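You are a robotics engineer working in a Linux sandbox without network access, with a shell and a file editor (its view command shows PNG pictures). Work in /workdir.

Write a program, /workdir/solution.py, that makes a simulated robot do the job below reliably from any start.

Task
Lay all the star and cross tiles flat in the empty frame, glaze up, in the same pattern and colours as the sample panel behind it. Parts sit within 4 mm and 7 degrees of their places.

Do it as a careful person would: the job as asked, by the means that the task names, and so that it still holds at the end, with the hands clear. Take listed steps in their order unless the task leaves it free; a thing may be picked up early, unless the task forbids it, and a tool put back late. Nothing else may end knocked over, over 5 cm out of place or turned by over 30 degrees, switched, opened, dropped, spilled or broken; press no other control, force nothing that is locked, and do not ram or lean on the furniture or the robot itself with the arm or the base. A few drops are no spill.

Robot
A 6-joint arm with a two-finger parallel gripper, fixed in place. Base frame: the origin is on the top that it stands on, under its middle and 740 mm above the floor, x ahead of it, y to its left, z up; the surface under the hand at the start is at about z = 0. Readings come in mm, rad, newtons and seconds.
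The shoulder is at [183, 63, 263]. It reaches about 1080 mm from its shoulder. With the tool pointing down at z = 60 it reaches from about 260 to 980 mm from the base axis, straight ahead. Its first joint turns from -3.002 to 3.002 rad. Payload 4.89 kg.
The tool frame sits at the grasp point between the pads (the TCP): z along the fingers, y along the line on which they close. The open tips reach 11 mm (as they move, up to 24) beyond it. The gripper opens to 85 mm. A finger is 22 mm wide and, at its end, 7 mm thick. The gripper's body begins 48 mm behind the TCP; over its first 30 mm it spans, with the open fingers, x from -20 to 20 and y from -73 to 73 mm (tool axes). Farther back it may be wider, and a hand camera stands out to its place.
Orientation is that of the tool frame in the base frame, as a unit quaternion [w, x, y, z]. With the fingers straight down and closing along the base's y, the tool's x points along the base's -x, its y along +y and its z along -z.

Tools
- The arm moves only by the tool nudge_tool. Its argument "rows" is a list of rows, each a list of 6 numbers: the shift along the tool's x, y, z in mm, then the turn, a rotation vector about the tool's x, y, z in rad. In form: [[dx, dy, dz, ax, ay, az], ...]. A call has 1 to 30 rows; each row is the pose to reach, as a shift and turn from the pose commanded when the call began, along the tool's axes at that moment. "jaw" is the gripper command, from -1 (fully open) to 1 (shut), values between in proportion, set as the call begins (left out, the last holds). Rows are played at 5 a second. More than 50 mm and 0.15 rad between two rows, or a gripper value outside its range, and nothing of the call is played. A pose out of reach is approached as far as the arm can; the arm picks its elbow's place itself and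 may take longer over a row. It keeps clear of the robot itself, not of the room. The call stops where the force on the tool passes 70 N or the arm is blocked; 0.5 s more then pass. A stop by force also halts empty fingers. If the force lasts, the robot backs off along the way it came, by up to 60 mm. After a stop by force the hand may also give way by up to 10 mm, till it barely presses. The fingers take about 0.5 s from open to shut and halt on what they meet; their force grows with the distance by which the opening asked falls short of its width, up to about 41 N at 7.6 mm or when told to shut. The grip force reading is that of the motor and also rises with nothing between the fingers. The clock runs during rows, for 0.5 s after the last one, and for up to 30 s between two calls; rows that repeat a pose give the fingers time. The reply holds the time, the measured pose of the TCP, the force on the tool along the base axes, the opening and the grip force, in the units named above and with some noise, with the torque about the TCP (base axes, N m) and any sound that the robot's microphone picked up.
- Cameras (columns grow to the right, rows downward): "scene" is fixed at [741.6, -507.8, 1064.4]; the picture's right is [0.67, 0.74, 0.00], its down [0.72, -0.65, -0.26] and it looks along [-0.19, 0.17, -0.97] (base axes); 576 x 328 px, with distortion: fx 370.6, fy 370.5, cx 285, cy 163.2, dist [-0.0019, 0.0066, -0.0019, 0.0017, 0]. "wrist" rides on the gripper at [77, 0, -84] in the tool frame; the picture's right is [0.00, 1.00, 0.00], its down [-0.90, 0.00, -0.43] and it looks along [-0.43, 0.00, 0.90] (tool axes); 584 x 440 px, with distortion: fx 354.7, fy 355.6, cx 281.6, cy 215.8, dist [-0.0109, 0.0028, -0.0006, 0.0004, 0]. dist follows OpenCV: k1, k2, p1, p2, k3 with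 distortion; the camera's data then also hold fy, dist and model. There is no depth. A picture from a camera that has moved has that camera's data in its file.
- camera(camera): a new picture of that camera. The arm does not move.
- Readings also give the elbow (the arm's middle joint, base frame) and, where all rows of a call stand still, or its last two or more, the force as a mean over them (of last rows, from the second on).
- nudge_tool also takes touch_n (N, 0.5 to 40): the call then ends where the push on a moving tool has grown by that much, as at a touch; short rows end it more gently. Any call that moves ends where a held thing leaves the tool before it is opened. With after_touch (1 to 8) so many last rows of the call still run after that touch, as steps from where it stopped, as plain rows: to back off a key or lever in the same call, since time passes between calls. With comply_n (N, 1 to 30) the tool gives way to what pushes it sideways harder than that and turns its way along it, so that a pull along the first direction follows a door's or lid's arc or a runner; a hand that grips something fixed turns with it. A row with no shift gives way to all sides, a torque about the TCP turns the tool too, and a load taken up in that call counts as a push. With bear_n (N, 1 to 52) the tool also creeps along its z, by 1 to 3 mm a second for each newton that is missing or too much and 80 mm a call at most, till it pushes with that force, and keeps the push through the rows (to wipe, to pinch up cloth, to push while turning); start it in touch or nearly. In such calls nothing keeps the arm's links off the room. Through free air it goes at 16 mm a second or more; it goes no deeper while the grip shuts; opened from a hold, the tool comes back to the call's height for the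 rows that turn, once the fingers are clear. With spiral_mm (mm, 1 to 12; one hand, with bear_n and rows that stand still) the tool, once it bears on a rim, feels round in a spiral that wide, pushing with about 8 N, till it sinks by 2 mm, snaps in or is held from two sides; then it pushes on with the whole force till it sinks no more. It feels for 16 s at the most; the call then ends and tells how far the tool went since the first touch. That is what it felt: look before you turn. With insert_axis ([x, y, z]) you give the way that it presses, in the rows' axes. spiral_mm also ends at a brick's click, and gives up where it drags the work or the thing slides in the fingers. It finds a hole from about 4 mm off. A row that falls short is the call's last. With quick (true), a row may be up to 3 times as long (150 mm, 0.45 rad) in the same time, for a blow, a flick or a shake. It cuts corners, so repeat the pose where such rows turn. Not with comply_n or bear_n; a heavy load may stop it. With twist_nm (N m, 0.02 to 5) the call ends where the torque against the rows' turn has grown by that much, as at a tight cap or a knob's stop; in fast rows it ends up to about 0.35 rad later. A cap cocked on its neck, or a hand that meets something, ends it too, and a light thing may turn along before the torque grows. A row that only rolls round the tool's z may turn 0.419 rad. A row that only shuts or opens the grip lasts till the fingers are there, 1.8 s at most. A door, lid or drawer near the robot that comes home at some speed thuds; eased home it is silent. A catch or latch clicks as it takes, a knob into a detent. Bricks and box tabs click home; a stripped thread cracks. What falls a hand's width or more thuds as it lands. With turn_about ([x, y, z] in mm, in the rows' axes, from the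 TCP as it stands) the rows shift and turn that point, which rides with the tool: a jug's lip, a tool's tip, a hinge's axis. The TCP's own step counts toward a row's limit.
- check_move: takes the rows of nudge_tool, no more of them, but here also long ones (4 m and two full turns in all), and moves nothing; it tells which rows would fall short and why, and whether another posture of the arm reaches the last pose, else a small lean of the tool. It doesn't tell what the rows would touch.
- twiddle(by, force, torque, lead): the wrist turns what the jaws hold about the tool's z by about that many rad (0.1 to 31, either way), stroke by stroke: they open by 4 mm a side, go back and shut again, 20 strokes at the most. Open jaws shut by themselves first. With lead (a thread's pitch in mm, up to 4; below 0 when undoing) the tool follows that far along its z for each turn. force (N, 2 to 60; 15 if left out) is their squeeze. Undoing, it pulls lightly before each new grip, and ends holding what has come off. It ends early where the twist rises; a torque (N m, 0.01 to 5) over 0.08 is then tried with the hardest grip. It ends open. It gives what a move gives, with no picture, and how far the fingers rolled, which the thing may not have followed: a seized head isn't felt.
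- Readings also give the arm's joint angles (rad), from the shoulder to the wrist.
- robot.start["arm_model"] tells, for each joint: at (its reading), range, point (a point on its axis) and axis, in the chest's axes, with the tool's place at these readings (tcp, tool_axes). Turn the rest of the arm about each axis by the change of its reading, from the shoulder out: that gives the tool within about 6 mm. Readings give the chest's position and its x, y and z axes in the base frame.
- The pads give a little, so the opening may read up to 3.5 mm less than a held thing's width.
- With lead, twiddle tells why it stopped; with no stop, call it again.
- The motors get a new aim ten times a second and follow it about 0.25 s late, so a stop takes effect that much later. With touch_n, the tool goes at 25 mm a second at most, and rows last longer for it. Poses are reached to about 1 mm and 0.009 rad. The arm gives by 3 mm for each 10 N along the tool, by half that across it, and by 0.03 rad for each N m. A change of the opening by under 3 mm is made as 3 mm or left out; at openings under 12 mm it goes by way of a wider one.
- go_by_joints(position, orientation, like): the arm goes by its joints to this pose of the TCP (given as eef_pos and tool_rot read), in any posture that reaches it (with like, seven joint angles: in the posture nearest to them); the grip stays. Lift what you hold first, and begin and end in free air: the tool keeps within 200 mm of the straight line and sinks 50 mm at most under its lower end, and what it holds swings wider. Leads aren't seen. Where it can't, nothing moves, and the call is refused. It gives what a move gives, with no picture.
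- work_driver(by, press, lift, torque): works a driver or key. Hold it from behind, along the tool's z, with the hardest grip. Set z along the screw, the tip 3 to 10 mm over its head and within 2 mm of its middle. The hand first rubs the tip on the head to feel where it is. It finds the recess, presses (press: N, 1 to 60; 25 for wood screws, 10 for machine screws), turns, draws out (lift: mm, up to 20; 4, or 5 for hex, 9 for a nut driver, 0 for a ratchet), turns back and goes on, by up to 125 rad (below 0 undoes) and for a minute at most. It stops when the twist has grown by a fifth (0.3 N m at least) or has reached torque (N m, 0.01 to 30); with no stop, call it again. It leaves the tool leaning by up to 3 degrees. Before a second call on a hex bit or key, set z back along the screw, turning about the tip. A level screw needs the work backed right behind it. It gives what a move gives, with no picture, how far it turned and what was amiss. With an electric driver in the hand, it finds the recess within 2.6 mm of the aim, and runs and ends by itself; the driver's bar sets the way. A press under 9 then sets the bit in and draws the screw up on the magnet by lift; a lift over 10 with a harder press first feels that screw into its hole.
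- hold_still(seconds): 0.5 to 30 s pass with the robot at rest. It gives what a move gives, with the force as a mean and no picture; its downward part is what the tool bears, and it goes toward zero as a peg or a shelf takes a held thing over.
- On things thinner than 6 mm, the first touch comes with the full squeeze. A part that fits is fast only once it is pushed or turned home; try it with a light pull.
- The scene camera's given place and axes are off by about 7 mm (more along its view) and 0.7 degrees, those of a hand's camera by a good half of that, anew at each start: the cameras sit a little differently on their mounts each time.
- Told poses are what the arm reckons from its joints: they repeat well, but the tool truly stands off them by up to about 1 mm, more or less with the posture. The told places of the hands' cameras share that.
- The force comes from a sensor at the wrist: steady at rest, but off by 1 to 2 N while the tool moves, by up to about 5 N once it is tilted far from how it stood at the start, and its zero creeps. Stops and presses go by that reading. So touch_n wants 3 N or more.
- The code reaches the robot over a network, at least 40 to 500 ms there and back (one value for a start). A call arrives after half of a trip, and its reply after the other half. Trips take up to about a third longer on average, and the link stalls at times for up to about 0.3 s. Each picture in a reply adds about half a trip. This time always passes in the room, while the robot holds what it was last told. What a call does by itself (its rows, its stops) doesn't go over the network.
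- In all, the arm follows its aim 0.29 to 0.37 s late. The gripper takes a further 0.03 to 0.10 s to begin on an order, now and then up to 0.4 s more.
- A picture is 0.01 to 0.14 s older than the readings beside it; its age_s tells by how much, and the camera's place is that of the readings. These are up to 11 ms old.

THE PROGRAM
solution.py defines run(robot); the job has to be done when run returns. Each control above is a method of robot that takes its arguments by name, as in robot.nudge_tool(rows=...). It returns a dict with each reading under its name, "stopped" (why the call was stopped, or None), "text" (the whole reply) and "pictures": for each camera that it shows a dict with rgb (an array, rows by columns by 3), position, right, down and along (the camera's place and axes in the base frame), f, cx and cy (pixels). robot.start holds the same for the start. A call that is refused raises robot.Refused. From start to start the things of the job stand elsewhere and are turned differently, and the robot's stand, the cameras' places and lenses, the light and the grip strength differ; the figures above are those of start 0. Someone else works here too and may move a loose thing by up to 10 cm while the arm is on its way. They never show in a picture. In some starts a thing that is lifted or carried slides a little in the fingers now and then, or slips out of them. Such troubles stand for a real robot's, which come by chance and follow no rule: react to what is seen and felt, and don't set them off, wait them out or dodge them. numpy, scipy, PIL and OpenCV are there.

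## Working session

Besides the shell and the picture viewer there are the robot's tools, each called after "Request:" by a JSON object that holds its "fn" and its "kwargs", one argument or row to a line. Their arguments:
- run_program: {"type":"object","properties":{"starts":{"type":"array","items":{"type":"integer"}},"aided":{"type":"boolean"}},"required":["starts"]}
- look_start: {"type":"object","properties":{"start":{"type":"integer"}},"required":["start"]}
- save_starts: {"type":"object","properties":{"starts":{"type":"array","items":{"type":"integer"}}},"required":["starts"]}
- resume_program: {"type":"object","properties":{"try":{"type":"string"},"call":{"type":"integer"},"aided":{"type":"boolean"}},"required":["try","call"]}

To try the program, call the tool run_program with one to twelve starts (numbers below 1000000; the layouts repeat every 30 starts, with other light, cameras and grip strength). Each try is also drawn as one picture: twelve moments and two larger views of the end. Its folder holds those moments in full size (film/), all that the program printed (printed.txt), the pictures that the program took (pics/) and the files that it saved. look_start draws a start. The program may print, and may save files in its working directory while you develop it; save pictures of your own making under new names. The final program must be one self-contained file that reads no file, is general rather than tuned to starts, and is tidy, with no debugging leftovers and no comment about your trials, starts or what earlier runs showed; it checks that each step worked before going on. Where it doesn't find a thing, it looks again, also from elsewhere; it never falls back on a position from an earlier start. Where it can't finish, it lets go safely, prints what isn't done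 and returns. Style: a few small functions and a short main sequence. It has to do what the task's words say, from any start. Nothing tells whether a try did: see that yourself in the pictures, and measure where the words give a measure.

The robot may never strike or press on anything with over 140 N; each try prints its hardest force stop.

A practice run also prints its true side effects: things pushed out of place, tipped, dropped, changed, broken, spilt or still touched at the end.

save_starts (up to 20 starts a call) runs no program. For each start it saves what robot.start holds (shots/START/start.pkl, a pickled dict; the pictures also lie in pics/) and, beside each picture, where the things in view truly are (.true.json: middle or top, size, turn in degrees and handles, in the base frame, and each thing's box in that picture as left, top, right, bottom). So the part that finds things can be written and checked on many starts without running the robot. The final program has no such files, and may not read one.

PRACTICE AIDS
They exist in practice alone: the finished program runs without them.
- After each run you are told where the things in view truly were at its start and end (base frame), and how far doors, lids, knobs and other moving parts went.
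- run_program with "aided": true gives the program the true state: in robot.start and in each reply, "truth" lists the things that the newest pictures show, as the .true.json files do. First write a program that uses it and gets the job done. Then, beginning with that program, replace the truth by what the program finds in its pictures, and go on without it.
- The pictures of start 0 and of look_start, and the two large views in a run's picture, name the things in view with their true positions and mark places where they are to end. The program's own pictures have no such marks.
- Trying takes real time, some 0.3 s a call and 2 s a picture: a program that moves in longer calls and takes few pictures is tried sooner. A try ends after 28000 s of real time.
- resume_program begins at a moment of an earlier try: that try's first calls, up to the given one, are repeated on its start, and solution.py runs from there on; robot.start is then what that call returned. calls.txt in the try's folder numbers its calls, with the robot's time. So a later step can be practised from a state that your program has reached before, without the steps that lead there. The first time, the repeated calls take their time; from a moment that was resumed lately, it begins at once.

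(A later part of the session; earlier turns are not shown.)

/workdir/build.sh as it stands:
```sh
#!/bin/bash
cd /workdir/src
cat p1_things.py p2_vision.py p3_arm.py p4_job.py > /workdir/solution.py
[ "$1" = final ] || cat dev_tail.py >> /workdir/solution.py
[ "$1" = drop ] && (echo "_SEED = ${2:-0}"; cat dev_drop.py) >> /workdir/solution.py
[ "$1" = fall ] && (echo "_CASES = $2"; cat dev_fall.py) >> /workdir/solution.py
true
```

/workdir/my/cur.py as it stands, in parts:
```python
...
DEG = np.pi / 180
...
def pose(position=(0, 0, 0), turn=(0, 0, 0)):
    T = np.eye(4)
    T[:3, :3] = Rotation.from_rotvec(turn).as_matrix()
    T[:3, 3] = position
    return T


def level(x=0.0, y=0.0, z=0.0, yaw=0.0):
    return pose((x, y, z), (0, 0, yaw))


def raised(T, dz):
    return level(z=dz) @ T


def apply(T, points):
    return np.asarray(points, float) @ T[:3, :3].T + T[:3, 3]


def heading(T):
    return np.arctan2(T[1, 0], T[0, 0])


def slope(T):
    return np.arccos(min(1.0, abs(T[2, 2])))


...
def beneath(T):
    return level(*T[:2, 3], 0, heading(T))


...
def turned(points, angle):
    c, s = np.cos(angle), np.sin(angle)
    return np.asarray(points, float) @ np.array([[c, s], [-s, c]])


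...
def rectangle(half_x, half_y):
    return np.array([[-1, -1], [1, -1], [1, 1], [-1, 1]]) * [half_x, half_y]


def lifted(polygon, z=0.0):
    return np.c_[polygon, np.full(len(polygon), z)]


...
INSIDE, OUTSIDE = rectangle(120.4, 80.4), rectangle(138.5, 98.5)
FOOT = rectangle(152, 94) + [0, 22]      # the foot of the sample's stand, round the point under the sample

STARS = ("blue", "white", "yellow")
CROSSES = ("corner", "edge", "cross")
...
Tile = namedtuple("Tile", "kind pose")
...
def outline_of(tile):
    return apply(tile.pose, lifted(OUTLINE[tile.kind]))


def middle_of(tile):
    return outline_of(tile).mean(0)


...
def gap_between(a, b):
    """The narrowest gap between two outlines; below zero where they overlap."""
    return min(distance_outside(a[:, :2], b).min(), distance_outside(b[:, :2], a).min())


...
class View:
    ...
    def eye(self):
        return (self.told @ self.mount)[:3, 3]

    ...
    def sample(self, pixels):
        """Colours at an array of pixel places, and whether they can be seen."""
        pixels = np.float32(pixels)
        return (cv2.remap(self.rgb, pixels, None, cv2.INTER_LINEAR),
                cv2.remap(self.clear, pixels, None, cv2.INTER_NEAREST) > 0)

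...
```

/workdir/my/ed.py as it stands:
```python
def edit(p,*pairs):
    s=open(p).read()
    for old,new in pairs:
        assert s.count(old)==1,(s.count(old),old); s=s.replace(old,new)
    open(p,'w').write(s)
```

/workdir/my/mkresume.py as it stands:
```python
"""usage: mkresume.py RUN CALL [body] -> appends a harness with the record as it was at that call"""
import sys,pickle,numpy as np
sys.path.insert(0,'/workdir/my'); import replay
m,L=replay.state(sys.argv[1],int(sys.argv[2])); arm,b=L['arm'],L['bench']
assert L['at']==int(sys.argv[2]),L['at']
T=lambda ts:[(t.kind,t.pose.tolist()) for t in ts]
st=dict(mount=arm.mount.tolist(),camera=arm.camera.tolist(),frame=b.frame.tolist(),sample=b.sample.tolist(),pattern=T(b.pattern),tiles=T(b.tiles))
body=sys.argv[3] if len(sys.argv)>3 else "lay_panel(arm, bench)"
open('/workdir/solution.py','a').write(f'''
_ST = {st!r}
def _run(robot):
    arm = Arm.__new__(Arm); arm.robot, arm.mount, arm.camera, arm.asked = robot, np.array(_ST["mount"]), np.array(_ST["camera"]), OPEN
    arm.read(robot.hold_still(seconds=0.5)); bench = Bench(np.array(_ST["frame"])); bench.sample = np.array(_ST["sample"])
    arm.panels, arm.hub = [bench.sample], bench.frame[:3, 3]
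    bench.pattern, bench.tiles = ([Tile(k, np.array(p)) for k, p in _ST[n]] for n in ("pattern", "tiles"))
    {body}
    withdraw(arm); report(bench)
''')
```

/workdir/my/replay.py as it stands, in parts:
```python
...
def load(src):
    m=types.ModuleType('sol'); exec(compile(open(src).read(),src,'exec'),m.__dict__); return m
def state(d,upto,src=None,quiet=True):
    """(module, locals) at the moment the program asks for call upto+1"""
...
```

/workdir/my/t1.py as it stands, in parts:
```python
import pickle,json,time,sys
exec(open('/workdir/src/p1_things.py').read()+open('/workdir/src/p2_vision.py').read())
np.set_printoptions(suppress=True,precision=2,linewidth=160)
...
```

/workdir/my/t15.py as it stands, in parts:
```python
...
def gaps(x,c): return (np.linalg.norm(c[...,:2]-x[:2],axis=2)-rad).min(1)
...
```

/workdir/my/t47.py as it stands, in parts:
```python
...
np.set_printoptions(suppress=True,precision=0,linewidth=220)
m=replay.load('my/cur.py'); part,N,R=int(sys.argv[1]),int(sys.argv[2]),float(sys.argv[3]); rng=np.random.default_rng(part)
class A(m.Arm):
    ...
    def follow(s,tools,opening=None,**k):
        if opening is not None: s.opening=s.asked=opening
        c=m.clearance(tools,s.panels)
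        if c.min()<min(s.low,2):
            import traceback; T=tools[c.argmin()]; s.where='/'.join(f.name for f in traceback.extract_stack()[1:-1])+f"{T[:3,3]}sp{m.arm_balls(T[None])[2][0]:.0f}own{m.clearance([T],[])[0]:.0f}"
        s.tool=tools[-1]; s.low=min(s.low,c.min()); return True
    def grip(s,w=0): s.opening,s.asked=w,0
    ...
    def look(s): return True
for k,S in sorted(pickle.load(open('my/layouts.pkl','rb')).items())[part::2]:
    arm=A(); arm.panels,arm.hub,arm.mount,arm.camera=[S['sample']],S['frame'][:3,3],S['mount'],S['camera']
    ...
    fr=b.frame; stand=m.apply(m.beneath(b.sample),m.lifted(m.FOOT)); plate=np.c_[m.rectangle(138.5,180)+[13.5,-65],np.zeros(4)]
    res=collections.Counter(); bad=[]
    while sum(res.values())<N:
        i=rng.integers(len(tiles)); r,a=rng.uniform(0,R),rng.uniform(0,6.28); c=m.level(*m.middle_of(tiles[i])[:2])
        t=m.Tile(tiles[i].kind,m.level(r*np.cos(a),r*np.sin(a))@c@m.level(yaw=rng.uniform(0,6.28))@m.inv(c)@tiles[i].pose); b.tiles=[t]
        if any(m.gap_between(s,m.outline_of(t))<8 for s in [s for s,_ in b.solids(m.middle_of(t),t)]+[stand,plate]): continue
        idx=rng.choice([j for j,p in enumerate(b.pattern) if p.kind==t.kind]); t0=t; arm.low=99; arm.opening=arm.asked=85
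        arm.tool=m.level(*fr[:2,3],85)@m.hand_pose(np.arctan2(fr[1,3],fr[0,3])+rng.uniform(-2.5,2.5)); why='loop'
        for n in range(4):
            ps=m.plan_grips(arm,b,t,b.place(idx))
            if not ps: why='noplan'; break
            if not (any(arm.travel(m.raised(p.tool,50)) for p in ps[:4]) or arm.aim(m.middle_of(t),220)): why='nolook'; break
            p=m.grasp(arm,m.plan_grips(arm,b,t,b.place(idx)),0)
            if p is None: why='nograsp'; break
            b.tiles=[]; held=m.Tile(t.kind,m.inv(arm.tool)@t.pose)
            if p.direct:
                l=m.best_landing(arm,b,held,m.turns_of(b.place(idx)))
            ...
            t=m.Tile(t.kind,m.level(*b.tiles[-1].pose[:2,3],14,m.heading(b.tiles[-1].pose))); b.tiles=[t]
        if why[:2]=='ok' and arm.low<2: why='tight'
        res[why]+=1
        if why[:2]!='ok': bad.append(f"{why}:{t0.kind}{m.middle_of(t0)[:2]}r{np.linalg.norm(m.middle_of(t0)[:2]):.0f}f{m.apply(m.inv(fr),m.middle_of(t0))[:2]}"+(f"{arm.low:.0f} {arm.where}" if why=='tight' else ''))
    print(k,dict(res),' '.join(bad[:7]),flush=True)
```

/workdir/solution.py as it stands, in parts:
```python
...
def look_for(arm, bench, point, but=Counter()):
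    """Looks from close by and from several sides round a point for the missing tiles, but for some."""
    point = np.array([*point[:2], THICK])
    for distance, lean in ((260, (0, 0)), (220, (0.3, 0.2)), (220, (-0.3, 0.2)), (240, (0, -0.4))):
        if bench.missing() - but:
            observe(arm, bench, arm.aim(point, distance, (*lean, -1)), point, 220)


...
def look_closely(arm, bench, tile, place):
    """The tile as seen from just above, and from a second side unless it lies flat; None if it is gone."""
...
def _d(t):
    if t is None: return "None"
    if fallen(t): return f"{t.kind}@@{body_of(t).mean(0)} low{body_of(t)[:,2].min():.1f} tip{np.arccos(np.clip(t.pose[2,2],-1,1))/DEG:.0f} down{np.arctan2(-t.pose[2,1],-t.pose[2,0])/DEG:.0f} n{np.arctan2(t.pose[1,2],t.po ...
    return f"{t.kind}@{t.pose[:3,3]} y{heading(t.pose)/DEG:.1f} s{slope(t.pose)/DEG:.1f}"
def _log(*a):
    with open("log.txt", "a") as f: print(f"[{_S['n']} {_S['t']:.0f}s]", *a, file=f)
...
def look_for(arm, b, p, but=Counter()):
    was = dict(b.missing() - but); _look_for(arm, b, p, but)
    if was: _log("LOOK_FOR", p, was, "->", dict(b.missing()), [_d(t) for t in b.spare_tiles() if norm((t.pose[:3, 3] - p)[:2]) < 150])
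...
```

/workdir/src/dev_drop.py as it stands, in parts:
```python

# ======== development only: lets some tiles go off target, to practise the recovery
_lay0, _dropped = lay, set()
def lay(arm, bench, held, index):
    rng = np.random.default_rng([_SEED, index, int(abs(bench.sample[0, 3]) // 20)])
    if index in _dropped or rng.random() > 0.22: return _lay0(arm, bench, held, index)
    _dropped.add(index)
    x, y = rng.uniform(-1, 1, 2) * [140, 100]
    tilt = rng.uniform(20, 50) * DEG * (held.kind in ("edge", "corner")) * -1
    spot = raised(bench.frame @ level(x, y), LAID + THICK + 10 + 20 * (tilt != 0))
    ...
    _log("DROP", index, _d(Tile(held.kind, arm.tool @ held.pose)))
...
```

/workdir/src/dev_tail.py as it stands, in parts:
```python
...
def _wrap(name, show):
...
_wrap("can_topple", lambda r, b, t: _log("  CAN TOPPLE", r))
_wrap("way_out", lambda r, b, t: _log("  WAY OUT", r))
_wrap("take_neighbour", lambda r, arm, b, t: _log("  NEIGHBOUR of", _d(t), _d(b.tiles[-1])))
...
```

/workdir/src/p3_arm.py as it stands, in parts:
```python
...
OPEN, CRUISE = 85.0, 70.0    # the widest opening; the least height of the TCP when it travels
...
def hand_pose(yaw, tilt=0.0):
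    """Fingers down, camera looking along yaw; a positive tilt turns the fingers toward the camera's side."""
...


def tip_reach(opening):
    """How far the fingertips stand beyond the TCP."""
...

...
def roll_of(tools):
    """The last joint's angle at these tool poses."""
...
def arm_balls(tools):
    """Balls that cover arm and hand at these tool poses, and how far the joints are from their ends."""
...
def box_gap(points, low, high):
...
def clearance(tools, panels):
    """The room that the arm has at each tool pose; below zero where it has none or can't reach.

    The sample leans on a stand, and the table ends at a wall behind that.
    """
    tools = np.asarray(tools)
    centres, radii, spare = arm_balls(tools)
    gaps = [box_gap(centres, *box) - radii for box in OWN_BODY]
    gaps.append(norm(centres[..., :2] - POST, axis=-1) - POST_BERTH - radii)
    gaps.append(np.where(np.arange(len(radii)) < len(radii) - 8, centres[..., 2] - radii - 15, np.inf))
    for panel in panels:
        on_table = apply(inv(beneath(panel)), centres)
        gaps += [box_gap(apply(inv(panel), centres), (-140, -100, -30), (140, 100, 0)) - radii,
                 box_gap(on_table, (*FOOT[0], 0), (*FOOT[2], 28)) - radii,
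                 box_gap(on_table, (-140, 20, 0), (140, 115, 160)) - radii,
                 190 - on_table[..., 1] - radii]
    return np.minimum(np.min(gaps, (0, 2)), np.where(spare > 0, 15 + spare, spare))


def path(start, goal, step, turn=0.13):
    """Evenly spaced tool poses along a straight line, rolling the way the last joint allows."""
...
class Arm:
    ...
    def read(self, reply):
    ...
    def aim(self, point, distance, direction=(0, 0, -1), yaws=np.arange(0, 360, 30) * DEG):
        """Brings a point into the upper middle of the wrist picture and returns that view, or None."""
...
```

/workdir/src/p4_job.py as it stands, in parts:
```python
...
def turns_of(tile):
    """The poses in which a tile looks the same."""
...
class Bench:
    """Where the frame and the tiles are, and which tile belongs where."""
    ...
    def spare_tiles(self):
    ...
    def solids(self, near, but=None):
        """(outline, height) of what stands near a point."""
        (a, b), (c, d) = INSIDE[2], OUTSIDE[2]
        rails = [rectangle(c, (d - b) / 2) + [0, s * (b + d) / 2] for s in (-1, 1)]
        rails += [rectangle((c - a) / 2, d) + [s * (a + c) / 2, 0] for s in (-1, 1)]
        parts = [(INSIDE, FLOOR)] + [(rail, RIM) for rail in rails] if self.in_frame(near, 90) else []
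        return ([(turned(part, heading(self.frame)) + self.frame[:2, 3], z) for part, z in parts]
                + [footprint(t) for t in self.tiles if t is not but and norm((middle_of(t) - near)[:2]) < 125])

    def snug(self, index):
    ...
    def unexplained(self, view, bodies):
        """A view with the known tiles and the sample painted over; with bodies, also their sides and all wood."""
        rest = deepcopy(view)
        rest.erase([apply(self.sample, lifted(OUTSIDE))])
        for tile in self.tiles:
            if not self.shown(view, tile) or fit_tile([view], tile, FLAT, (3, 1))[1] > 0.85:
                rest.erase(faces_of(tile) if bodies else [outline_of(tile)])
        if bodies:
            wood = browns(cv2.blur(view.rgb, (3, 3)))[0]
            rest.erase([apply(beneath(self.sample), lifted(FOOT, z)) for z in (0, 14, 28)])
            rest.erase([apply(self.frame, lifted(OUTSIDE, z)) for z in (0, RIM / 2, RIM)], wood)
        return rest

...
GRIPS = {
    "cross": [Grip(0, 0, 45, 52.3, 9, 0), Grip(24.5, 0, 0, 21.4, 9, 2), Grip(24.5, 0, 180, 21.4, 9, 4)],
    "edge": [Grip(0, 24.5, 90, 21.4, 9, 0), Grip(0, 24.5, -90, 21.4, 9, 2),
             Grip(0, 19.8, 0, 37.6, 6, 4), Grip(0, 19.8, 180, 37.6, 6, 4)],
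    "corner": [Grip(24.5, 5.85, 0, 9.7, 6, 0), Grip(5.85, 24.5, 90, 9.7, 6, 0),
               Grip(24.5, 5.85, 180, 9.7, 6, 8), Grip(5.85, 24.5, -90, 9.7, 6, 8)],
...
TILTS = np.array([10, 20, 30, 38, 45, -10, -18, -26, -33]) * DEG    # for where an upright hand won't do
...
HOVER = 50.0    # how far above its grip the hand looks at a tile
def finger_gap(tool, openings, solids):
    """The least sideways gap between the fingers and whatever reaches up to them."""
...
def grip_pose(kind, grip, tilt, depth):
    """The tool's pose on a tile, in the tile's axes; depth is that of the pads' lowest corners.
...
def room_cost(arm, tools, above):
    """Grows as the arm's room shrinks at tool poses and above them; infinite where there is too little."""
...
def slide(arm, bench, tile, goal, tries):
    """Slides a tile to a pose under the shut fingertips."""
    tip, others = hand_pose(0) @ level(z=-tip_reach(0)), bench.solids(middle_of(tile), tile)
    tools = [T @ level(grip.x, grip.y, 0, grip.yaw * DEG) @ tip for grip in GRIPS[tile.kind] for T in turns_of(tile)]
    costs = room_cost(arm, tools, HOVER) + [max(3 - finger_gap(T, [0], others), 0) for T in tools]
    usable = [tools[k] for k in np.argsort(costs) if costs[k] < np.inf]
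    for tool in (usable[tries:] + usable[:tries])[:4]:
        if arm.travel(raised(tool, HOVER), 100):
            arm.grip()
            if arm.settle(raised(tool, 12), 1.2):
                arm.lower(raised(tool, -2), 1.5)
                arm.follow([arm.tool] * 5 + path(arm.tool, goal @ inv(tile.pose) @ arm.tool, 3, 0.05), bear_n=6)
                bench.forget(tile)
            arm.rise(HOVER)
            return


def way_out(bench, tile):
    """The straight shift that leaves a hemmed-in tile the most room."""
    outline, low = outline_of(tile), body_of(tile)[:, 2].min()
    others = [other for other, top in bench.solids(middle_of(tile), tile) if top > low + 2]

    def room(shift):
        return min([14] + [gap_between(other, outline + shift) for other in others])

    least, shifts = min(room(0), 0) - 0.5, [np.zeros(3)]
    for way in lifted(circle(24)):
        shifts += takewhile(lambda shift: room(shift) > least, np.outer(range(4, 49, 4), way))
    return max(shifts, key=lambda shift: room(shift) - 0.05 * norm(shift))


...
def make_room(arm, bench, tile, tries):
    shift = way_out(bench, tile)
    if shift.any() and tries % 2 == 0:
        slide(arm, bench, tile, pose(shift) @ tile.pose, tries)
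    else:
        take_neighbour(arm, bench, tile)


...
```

View /workdir/runs/029_start76/film.png

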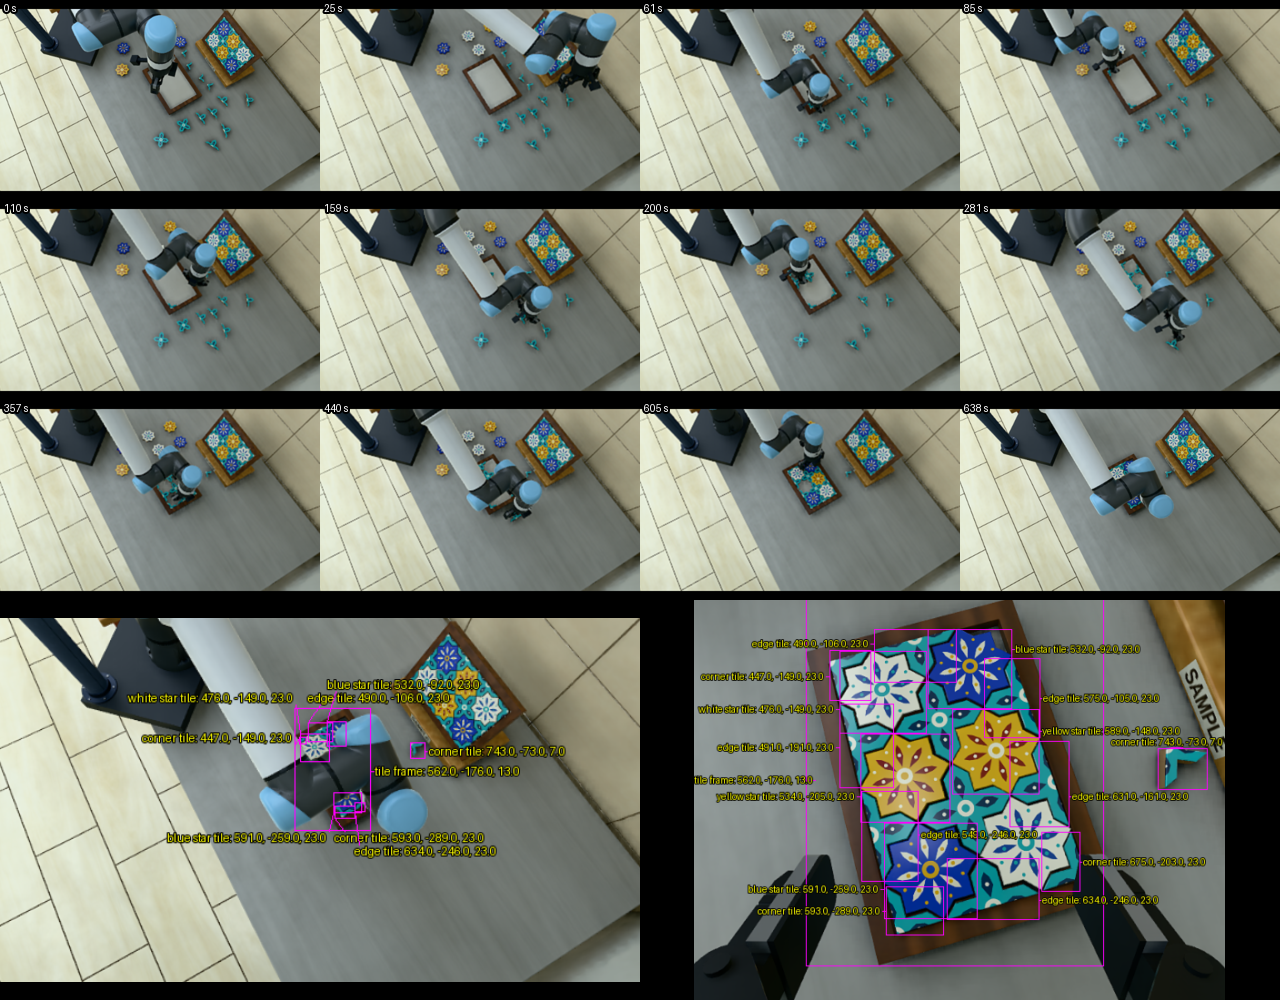

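```bash
cd /workdir && cat > my/t48.py <<'E'
import sys,numpy as np
sys.path.insert(0,'my'); import replay
np.set_printoptions(suppress=True,precision=1,linewidth=220)
m,L=replay.state('runs/029_start76',76); arm=L['arm']; b=L['bench']; t=[t for t in b.spare_tiles() if t.kind=='corner' and abs(t.pose[0,3]-718)<5][0]
st=m.beneath(b.sample); print('gap to foot',m.gap_between(m.apply(st,m.lifted(m.FOOT)),m.outline_of(t)))
for g in m.GRIPS['corner']:
    out=[]
    for tilt in [0,*m.TILTS]:
        T=t.pose@m.grip_pose('corner',g,tilt,6 if tilt==0 else m.DEEP); c,r,sp=m.arm_balls(T[None]); on=m.apply(m.inv(st),c)
        gs=[m.box_gap(m.apply(m.inv(b.sample),c),(-140,-100,-30),(140,100,0))-r, m.box_gap(on,(*m.FOOT[0],0),(*m.FOOT[2],28))-r]
        out.append(f"{tilt/m.DEG:.0f}: pan{gs[0].min():.0f}#{gs[0].argmin()-len(r)} foot{gs[1].min():.0f}#{gs[1].argmin()-len(r)} sp{sp[0]:.0f}")
    print(g[:3],' | '.join(out))
E
python my/t48.py
```

```text
gap to foot 9.655741893682146
(24.5, 5.85, 0) 0: pan19#-5 foot2#-1 sp228 | 10: pan21#-5 foot1#-1 sp191 | 20: pan25#-5 foot3#-1 sp157 | 30: pan27#-5 foot4#-1 sp129 | 38: pan28#-5 foot5#-1 sp110 | 45: pan28#-5 foot5#-1 sp96 | -10: pan12#-5 foot-2#-1 sp187 | -18: pan9#-5 foot-3#-1 sp153 | -26: pan4#-5 foot-4#-1 sp118 | -33: pan0#-5 foot-5#-1 sp88
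(5.85, 24.5, 90) 0: pan18#-1 foot0#-1 sp227 | 10: pan8#-5 foot-6#-1 sp184 | 20: pan-4#-5 foot-6#-1 sp139 | 30: pan-25#-16 foot-6#-1 sp95 | 38: pan-49#-14 foot-8#-2 sp59 | 45: pan-56#-12 foot-10#-2 sp29 | -10: pan22#-1 foot-0#-1 sp194 | -18: pan24#-1 foot2#-1 sp164 | -26: pan28#-1 foot5#-1 sp134 | -33: pan30#-1 foot6#-1 sp107
(24.5, 5.85, 180) 0: pan19#-8 foot2#-4 sp177 | 10: pan12#-8 foot-2#-4 sp187 | 20: pan8#-8 foot-3#-4 sp144 | 30: pan2#-8 foot-4#-4 sp101 | 38: pan-3#-8 foot-6#-4 sp67 | 45: pan-7#-8 foot-8#-4 sp40 | -10: pan21#-8 foot1#-4 sp160 | -18: pan24#-8 foot2#-4 sp144 | -26: pan26#-8 foot3#-4 sp126 | -33: pan27#-8 foot4#-4 sp108
(5.85, 24.5, -90) 0: pan-10#-9 foot0#-4 sp125 | 10: pan11#-9 foot-0#-4 sp136 | 20: pan25#-4 foot3#-4 sp143 | 30: pan28#-4 foot5#-4 sp118 | 38: pan32#-4 foot8#-4 sp88 | 45: pan34#-4 foot8#-4 sp63 | -10: pan-35#-9 foot-6#-4 sp111 | -18: pan-30#-9 foot-6#-4 sp97 | -26: pan-40#-10 foot-6#-4 sp82 | -33: pan-38#-16 foot-7#-4 sp68
```

```bash
cd /workdir && python - <<'E'
import sys; sys.path.insert(0,'my'); from ed import edit
edit('src/p1_things.py',
('''FOOT = rectangle(152, 94) + [0, 22]      # the foot of the sample's stand, round the point under the sample
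''','''FOOT = rectangle(152, 94) + [0, 22]      # the foot of the sample's stand, round the point under the sample
FOOT_TOP = 28.0
'''))
edit('src/p3_arm.py',
('''    The sample leans on a stand, and the table ends at a wall behind that.
    """''','''    The sample leans on a stand, and the table ends at a wall behind that.  The last balls are the gripper's,
    which may come near the table; what the fingers meet down there is left to finger_gap.
    """'''),
('''    gaps.append(np.where(np.arange(len(radii)) < len(radii) - 8, centres[..., 2] - radii - 15, np.inf))
''','''    gaps.append(centres[:, :-8, 2] - radii[:-8] - 15)
'''),
('box_gap(on_table, (*FOOT[0], 0), (*FOOT[2], 28)) - radii,','box_gap(on_table[:, :-4], (*FOOT[0], 0), (*FOOT[2], FOOT_TOP)) - radii[:-4],'),
('np.minimum(np.min(gaps, (0, 2)), np.where','np.minimum(np.hstack(gaps).min(1), np.where'))
edit('src/p4_job.py',
('''        return ([(turned(part, heading(self.frame)) + self.frame[:2, 3], z) for part, z in parts]
''','''        return ([(turned(part, heading(self.frame)) + self.frame[:2, 3], z) for part, z in parts]
                + [(turned(FOOT, heading(self.sample)) + self.sample[:2, 3], FOOT_TOP)]
'''),
('for z in (0, 14, 28)])','for z in (0, FOOT_TOP / 2, FOOT_TOP)])'),
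('''    """Slides a tile to a pose under the shut fingertips."""
    tip, others = hand_pose(0) @ level(z=-tip_reach(0)), bench.solids(middle_of(tile), tile)
    tools = [T @ level(grip.x, grip.y, 0, grip.yaw * DEG) @ tip for grip in GRIPS[tile.kind] for T in turns_of(tile)]
    costs = room_cost(arm, tools, HOVER) + [max(3 - finger_gap(T, [0], others), 0) for T in tools]
''','''    """Slides a tile to a pose under the shut fingertips, or under their lower edge where the hand must slant."""
    spots, others = {(grip.x, grip.y) for grip in GRIPS[tile.kind]}, bench.solids(middle_of(tile), tile)
    tools = [tile.pose @ level(*spot) @ hand_pose(yaw * DEG, tilt) @ level(11 * np.sign(tilt), 0, -tip_reach(0))
             for spot, yaw, tilt in product(spots, range(0, 360, 30), [0, *TILTS])]
    costs = room_cost(arm, tools, HOVER) + [30 * slope(T) + max(3 - finger_gap(T, [0], others), 0) for T in tools]
'''),
('''                arm.follow([arm.tool] * 5 + path(arm.tool, goal @ inv(tile.pose) @ arm.tool, 3, 0.05), bear_n=6)
''','''                stroke = path(arm.tool, goal @ inv(tile.pose) @ arm.tool, 3, 0.05)
                arm.follow([arm.tool] * 5 + stroke, bear_n=6, insert_axis=(-arm.tool[2, :3]).tolist())
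'''),
('''def way_out(bench, tile):
    """The straight shift that leaves a hemmed-in tile the most room."""
''','''def way_out(arm, bench, tile):
    """The straight shift that leaves a tile, and an upright hand over it, the most room."""
'''),
('''    return max(shifts, key=lambda shift: room(shift) - 0.05 * norm(shift))
''','''    x, y, _ = middle_of(tile)
    hands = [pose(shift) @ level(x, y, CRUISE) @ hand_pose(np.arctan2(y, x)) for shift in shifts]
    merits = 0.2 * np.minimum(clearance(hands, arm.panels), 30) + [room(shift) - 0.05 * norm(shift) for shift in shifts]
    return shifts[np.argmax(merits)]
'''),
('shift = way_out(bench, tile)','shift = way_out(arm, bench, tile)'))
edit('src/dev_tail.py',('_wrap("way_out", lambda r, b, t:','_wrap("way_out", lambda r, arm, b, t:'))
edit('my/t47.py',('''for s in [s for s,_ in b.solids(m.middle_of(t),t)]+[stand,plate]): continue''','''for s in [s for s,_ in b.solids(m.middle_of(t),t)]+[plate]): continue'''),
('r,a=rng.uniform(0,R)','r,a=rng.uniform(R/2,R)'),
("            if not ps: why='noplan'; break\n","""            if not ps:
                sh=m.way_out(arm,b,t); arm.slid=False
                if sh.any() and arm.aim(m.middle_of(t),220): m.slide(arm,b,t,m.pose(sh)@t.pose,0)
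                if b.tiles: why='noplan'; break
                t=m.Tile(t.kind,m.pose(sh)@t.pose); b.tiles=[t]; arm.opening=arm.asked=85; slid+=1; continue
"""),("res=collections.Counter(); bad=[]","res=collections.Counter(); bad=[]; slid=0"),("print(k,dict(res),","print(k,dict(res),'slid',slid,"),("for n in range(4):","for n in range(6):"),("arm.low<2: why","arm.low<-4: why"))
E
./build.sh final; cp solution.py my/cur.py; python my/lint.py
export OMP_NUM_THREADS=1; (timeout 570 python my/t47.py 0 150 100 > my/o0.txt 2>&1 & timeout 570 python my/t47.py 1 150 100 > my/o1.txt 2>&1; wait); cat my/o0.txt my/o1.txt | cut -c1-320
```

```text
long matches 28
1655 lines
0 {'ok1': 27, 'ok0': 123} slid 0 
2 {'ok1': 31, 'ok0': 117, 'noplan': 2} slid 0 noplan:edge[ 544. -921.]r1069f[363. 293.] noplan:edge[ 509. -952.]r1080f[397. 261.]
4 {'ok0': 116, 'ok1': 34} slid 0 
6 {'ok0': 123, 'ok1': 25, 'ok2': 2} slid 3 
8 {'ok0': 126, 'ok1': 24} slid 1 
10 {'ok0': 119, 'ok1': 31} slid 0 
12 {'ok0': 109, 'ok1': 41} slid 0 
14 {'ok0': 120, 'ok1': 30} slid 1 
1 {'ok0': 117, 'ok1': 32, 'ok2': 1} slid 1 
3 {'ok0': 116, 'ok1': 34} slid 2 
5 {'ok0': 117, 'ok1': 33} slid 0 
7 {'ok0': 119, 'ok1': 31} slid 0 
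9 {'ok0': 124, 'ok1': 24, 'noplan': 2} slid 1 noplan:edge[ 273. 1028.]r1064f[389. 266.] noplan:edge[ 213. 1043.]r1065f[357. 319.]
11 {'ok0': 125, 'ok1': 25} slid 0 
13 {'ok0': 113, 'ok1': 34, 'noplan': 1, 'ok2': 2} slid 2 noplan:edge[ 286. 1026.]r1065f[400. 253.]
```

```bash
cd /workdir && cat > my/t49.py <<'E'
import sys,pickle,numpy as np
src=open('my/t47.py').read().split("for k,S in sorted")[0].replace("part,N,R=int(sys.argv[1]),int(sys.argv[2]),float(sys.argv[3])","part=0")
exec(src)
S=pickle.load(open('my/layouts.pkl','rb'))[9]
arm=A(); arm.panels,arm.hub,arm.mount,arm.camera=[S['sample']],S['frame'][:3,3],S['mount'],S['camera']; arm.low=99
b=m.Bench(S['frame']); b.sample=S['sample']; b.pattern=[m.Tile(*p) for p in S['pattern']]; fr=b.frame
for r in (1020,1050,1065,1080,1100):
    a=np.arctan2(1028,273); t=m.Tile('edge',m.level(r*np.cos(a),r*np.sin(a),14,a+np.pi/2+1.2)@m.level(0,-13)); b.tiles=[t]; out=[]
    for d in (220,260,360):
        arm.tool=m.level(*fr[:2,3],85)@m.hand_pose(np.arctan2(fr[1,3],fr[0,3])); ok=arm.aim(m.middle_of(t),d); eye=(arm.tool@arm.camera)[:3,3]
        out.append((d,ok,round(eye[2]/d,2)))
    sh=m.way_out(arm,b,t); m.slide(arm,b,t,m.pose(sh)@t.pose,0)
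    print(r,out,sh,'slid' if not b.tiles else 'no',round(m.slope(arm.tool)/m.DEG))
E
python my/t49.py
```

```text
1020 [(220, True, np.float64(1.03)), (260, True, np.float64(0.84)), (360, True, np.float64(0.82))] [-12. -46.   0.] slid 26
1050 [(220, True, np.float64(0.66)), (260, True, np.float64(0.65)), (360, True, np.float64(0.82))] [-12. -46.   0.] no 20
1065 [(220, True, np.float64(0.66)), (260, True, np.float64(0.65)), (360, True, np.float64(0.82))] [-12. -46.   0.] no 20
1080 [(220, True, np.float64(0.66)), (260, True, np.float64(0.65)), (360, True, np.float64(0.82))] [-12. -46.   0.] no 20
1100 [(220, True, np.float64(1.03)), (260, True, np.float64(0.65)), (360, True, np.float64(0.63))] [-12. -46.   0.] no 35
```

```bash
cd /workdir && cat >> my/t49.py <<'E'
r=1065; t=m.Tile('edge',m.level(r*np.cos(a),r*np.sin(a),14,a+np.pi/2+1.2)@m.level(0,-13))
for tilt in (30,38,45,-26,-33):
    Ts=np.array([m.level(*m.middle_of(t),a)@m.hand_pose(y*m.DEG,tilt*m.DEG)@m.level(11*np.sign(tilt),0,-24) for y in range(0,360,15)])
    print(tilt,[(y,round(c),round(c2),round(float(ro),1)) for y,c,c2,ro in zip(range(0,360,15),m.clearance(Ts,arm.panels),m.clearance([m.raised(T,50) for T in Ts],arm.panels),m.roll_of(Ts)) if c>-45])
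E
python my/t49.py | tail -5
```

```text
30 [(165, -39, -37, -3.0), (195, -34, -32, 2.8), (210, -43, -41, 2.5)]
38 [(150, -36, -32, -2.7), (165, -26, -26, -3.0), (195, -13, -9, 2.8), (210, -23, -20, 2.6), (225, -42, -39, 2.3)]
45 [(150, -27, -21, -2.7), (165, -30, -30, -3.0), (195, 15, 21, 2.8), (210, -11, -6, 2.6), (225, -32, -28, 2.3)]
-26 []
-33 [(0, -24, -21, -0.1), (15, -25, -23, -0.3), (30, -35, -32, -0.6), (345, -31, -28, 0.2)]
```

```bash
cd /workdir && grep survey runs/029_start73/log.txt | head -1; ./build.sh && N=$(grep survey runs/029_start73/log.txt | head -1 | sed -E 's/\[([0-9]+) .*/\1/') && python my/mkresume.py runs/029_start73 $N '_try(arm, bench)' && cat >> solution.py <<'E'
def _try(arm, bench):
    rc = room_cost
    far = sorted(bench.tiles, key=lambda t: -norm(middle_of(t)))
    for t, lo, sh in [(far[0], 0.7, -45), (far[1], 0.5, 40), ([t for t in far if t.kind == "corner"][0], 0.6, 25)]:
        t = look_closely(arm, bench, t, t)
        shift = way_out(arm, bench, t) if sh < 0 else sh * bench.frame[:3, 1]
        globals()["room_cost"] = lambda a, T, h: rc(a, T, h) + np.array([np.inf if slope(x) < lo else 0 for x in T])
        slide(arm, bench, t, pose(shift) @ t.pose, 0)
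        globals()["room_cost"] = rc
        _log("WANT", _d(Tile(t.kind, pose(shift) @ t.pose)), slope(arm.tool) / DEG)
        look_for(arm, bench, middle_of(t) + shift)
E
echo $N
```

```text
[20 36s] survey 18 {}
20
```

Request:
{"fn": "resume_program", "kwargs": {
  "try": "runs/029_start73",
  "call": 20
}}

```text
start 73: the program ran to its end; ended at 121 s after 37 calls; force stops 0; side effects: none; picture: runs/030_start73/film.png
truly, at the start (base frame, mm): tile frame middle [193.0, 563.0, 13.0], turned 47.0 degrees; corner tile middle [-7.0, 654.0, 7.0], turned 36.0 degrees; corner tile middle [70.0, 640.0, 7.0], turned -66.0 degrees; corner tile middle [95.0, 706.0, 7.0], turned 32.0 degrees; corner tile middle [122.0, 768.0, 7.0], turned 69.0 degrees; edge tile middle [329.0, 724.0, 7.0], turned 46.0 degrees; edge tile middle [266.0, 783.0, 7.0], turned 24.0 degrees; edge tile middle [203.0, 864.0, 7.0], turned 69.0 degrees; edge tile middle [447.0, 814.0, 7.0], turned 62.0 degrees; edge tile middle [402.0, 872.0, 7.0], turned 54.0 degrees; edge tile middle [314.0, 943.0, 7.0], turned 42.0 degrees; white star tile middle [-75.0, 356.0, 7.0], turned 58.0 degrees; yellow star tile middle [95.0, 349.0, 7.0], turned 19.0 degrees; blue star tile middle [-97.0, 554.0, 7.0], turned 86.0 degrees; blue star tile middle [85.0, 205.0, 7.0], turned 50.0 degrees; yellow star tile middle [-177.0, 449.0, 7.0], turned 42.0 degrees
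truly, at the end (base frame, mm): tile frame middle [193.0, 563.0, 13.0], turned 47.0 degrees; corner tile middle [-7.0, 654.0, 7.0], turned 36.0 degrees; corner tile middle [70.0, 640.0, 7.0], turned -66.0 degrees; corner tile middle [95.0, 706.0, 7.0], turned 32.0 degrees; corner tile middle [120.0, 766.0, 7.0], turned 70.0 degrees; edge tile middle [329.0, 724.0, 7.0], turned 46.0 degrees; edge tile middle [266.0, 783.0, 7.0], turned 24.0 degrees; edge tile middle [203.0, 864.0, 7.0], turned 69.0 degrees; edge tile middle [447.0, 814.0, 7.0], turned 62.0 degrees; edge tile middle [373.0, 899.0, 7.0], turned 54.0 degrees; edge tile middle [302.0, 897.0, 7.0], turned 42.0 degrees; yellow star tile middle [95.0, 349.0, 7.0], turned 19.0 degrees; blue star tile middle [-97.0, 554.0, 7.0], turned 86.0 degrees; blue star tile middle [85.0, 205.0, 7.0], turned 50.0 degrees; yellow star tile middle [-177.0, 449.0, 7.0], turned 42.0 degrees; white star tile middle [-2.0, 470.0, 7.0], turned 46.0 degrees
Not done: these tiles aren't in their places: corner, corner, corner, corner, edge, edge, edge, edge, edge, edge, cross, cross, white, yellow, blue, blue, yellow, white
```

```bash
cd /workdir && cut -c1-260 runs/030_start73/log.txt; python - <<'E'
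import pickle
s,c=pickle.load(open('/workdir/runs/030_start73/rec.pkl','rb'))
for n,k,o in c:
    if 'bear_n' in k: print(len(k['rows']),o['eef_pos'],o['ft_force'],o['text'][:120].replace('\n',' | '))
E
```

```text
[3 42s]   WAY OUT [-12.4 -46.4   0. ]
[9 56s] STOP stopped in row 1: the force on the tool changed by as much as was asked; the commanded pose now lies on the ro [313.8, 936.9, 38.7] [0.0, -0.8, 2.7] 0.0
[12 64s]   SLID edge@[328.4 927.7  14. ] y41.9 s0.0
[12 64s] WANT edge@[316.  881.4  14. ] y41.9 s0.0 44.91295432796021
[14 66s] LOOK_FOR [305.7 892.9  14. ] {'edge': 1} -> {} ['edge@[418.5 860.6  14. ] y54.1 s0.0', 'edge@[222.6 857.5  14. ] y69.4 s0.0', 'edge@[274.5 764.9  14. ] y24.0 s0.0', 'edge@[315.6 881.7  14. ] y42.0 s0.0']
[22 90s]   SLID edge@[418.5 860.1  14. ] y54.1 s0.0
[22 90s] WANT edge@[389.4 887.5  14. ] y54.1 s0.0 29.73456401879775
[24 92s] LOOK_FOR [376.9 896.6  14. ] {'edge': 1} -> {} ['edge@[464.4 803.8  14. ] y61.3 s0.0', 'edge@[315.6 881.7  14. ] y42.0 s0.0', 'edge@[389.8 887.6  14. ] y54.2 s0.0']
[32 112s] STOP stopped in row 1: the force on the tool changed by as much as was asked; the commanded pose now lies on the ro [113.9, 750.8, 39.7] [-0.3, -0.4, 2.7] 0.0
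[35 118s]   SLID corner@[133.6 742.9  14. ] y69.4 s0.0
[35 118s] WANT corner@[115.4 760.1  14. ] y69.4 s0.0 37.981250796033024
[37 121s] LOOK_FOR [106.8 779.2  14. ] {'corner': 1} -> {} ['edge@[222.6 857.5  14. ] y69.4 s0.0', 'corner@[ 44.6 649.6  14. ] y-65.4 s0.0', 'corner@[ 89.2 679.9  14. ] y32.1 s0.0', 'corner@[131.3 741.2  14. ] y69.5 s0.0']
[37 121s] real 91 cpu 6
22 [301.2, 891.0, 38.4] [0.6, 1.4, 5.6] time_s: 62.5 | eef_pos: [301.2, 891.0, 38.4] | tool_rot: [-0.3, 0.583, 0.715, 0.24] | ft_force: [0.6, 1.4, 5.6] | torque: [-0.06
19 [368.1, 900.9, 40.2] [-0.5, -3.4, 6.6] time_s: 88.3 | eef_pos: [368.1, 900.9, 40.2] | tool_rot: [-0.054, 0.945, 0.201, 0.252] | ft_force: [-0.5, -3.4, 6.6] | torque: [
14 [95.6, 768.1, 34.5] [0.7, -0.3, 1.7] time_s: 116.6 | eef_pos: [95.6, 768.1, 34.5] | tool_rot: [-0.247, 0.61, 0.722, 0.212] | ft_force: [0.7, -0.3, 1.7] | torque: [-0
```

```bash
cd /workdir && ./build.sh && wc -l solution.py && ls runs | tail -5 && cat my/odd.sh
```

```text
1728 solution.py
029_start77
029_start78
029_start79
029_start98
030_start73
#!/bin/bash
for d in "$@"; do echo "== $d $(tail -1 $d/printed.txt | cut -c1-60) | $(grep real $d/log.txt) | worst $(grep inspect $d/log.txt | tail -1 | grep -oE ':[0-9.]+/' | tr -d ':/' | sort -n | tail -1)"; grep -E "FAILED|STOP|REFOUND|CLOSE|LOOK_FOR|HINTS|TEXT|NONE|survey.*: |Stopped|Trace|Error|DROP|SLID|FALLEN|NEIGHB" $d/log.txt | sed -E 's/; the commanded pose[^[]*\[/ [/; s/stopped in row/row/; s/the force on the tool changed by as much as was asked/touch/' | cut -c1-${W:-150}; done
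```

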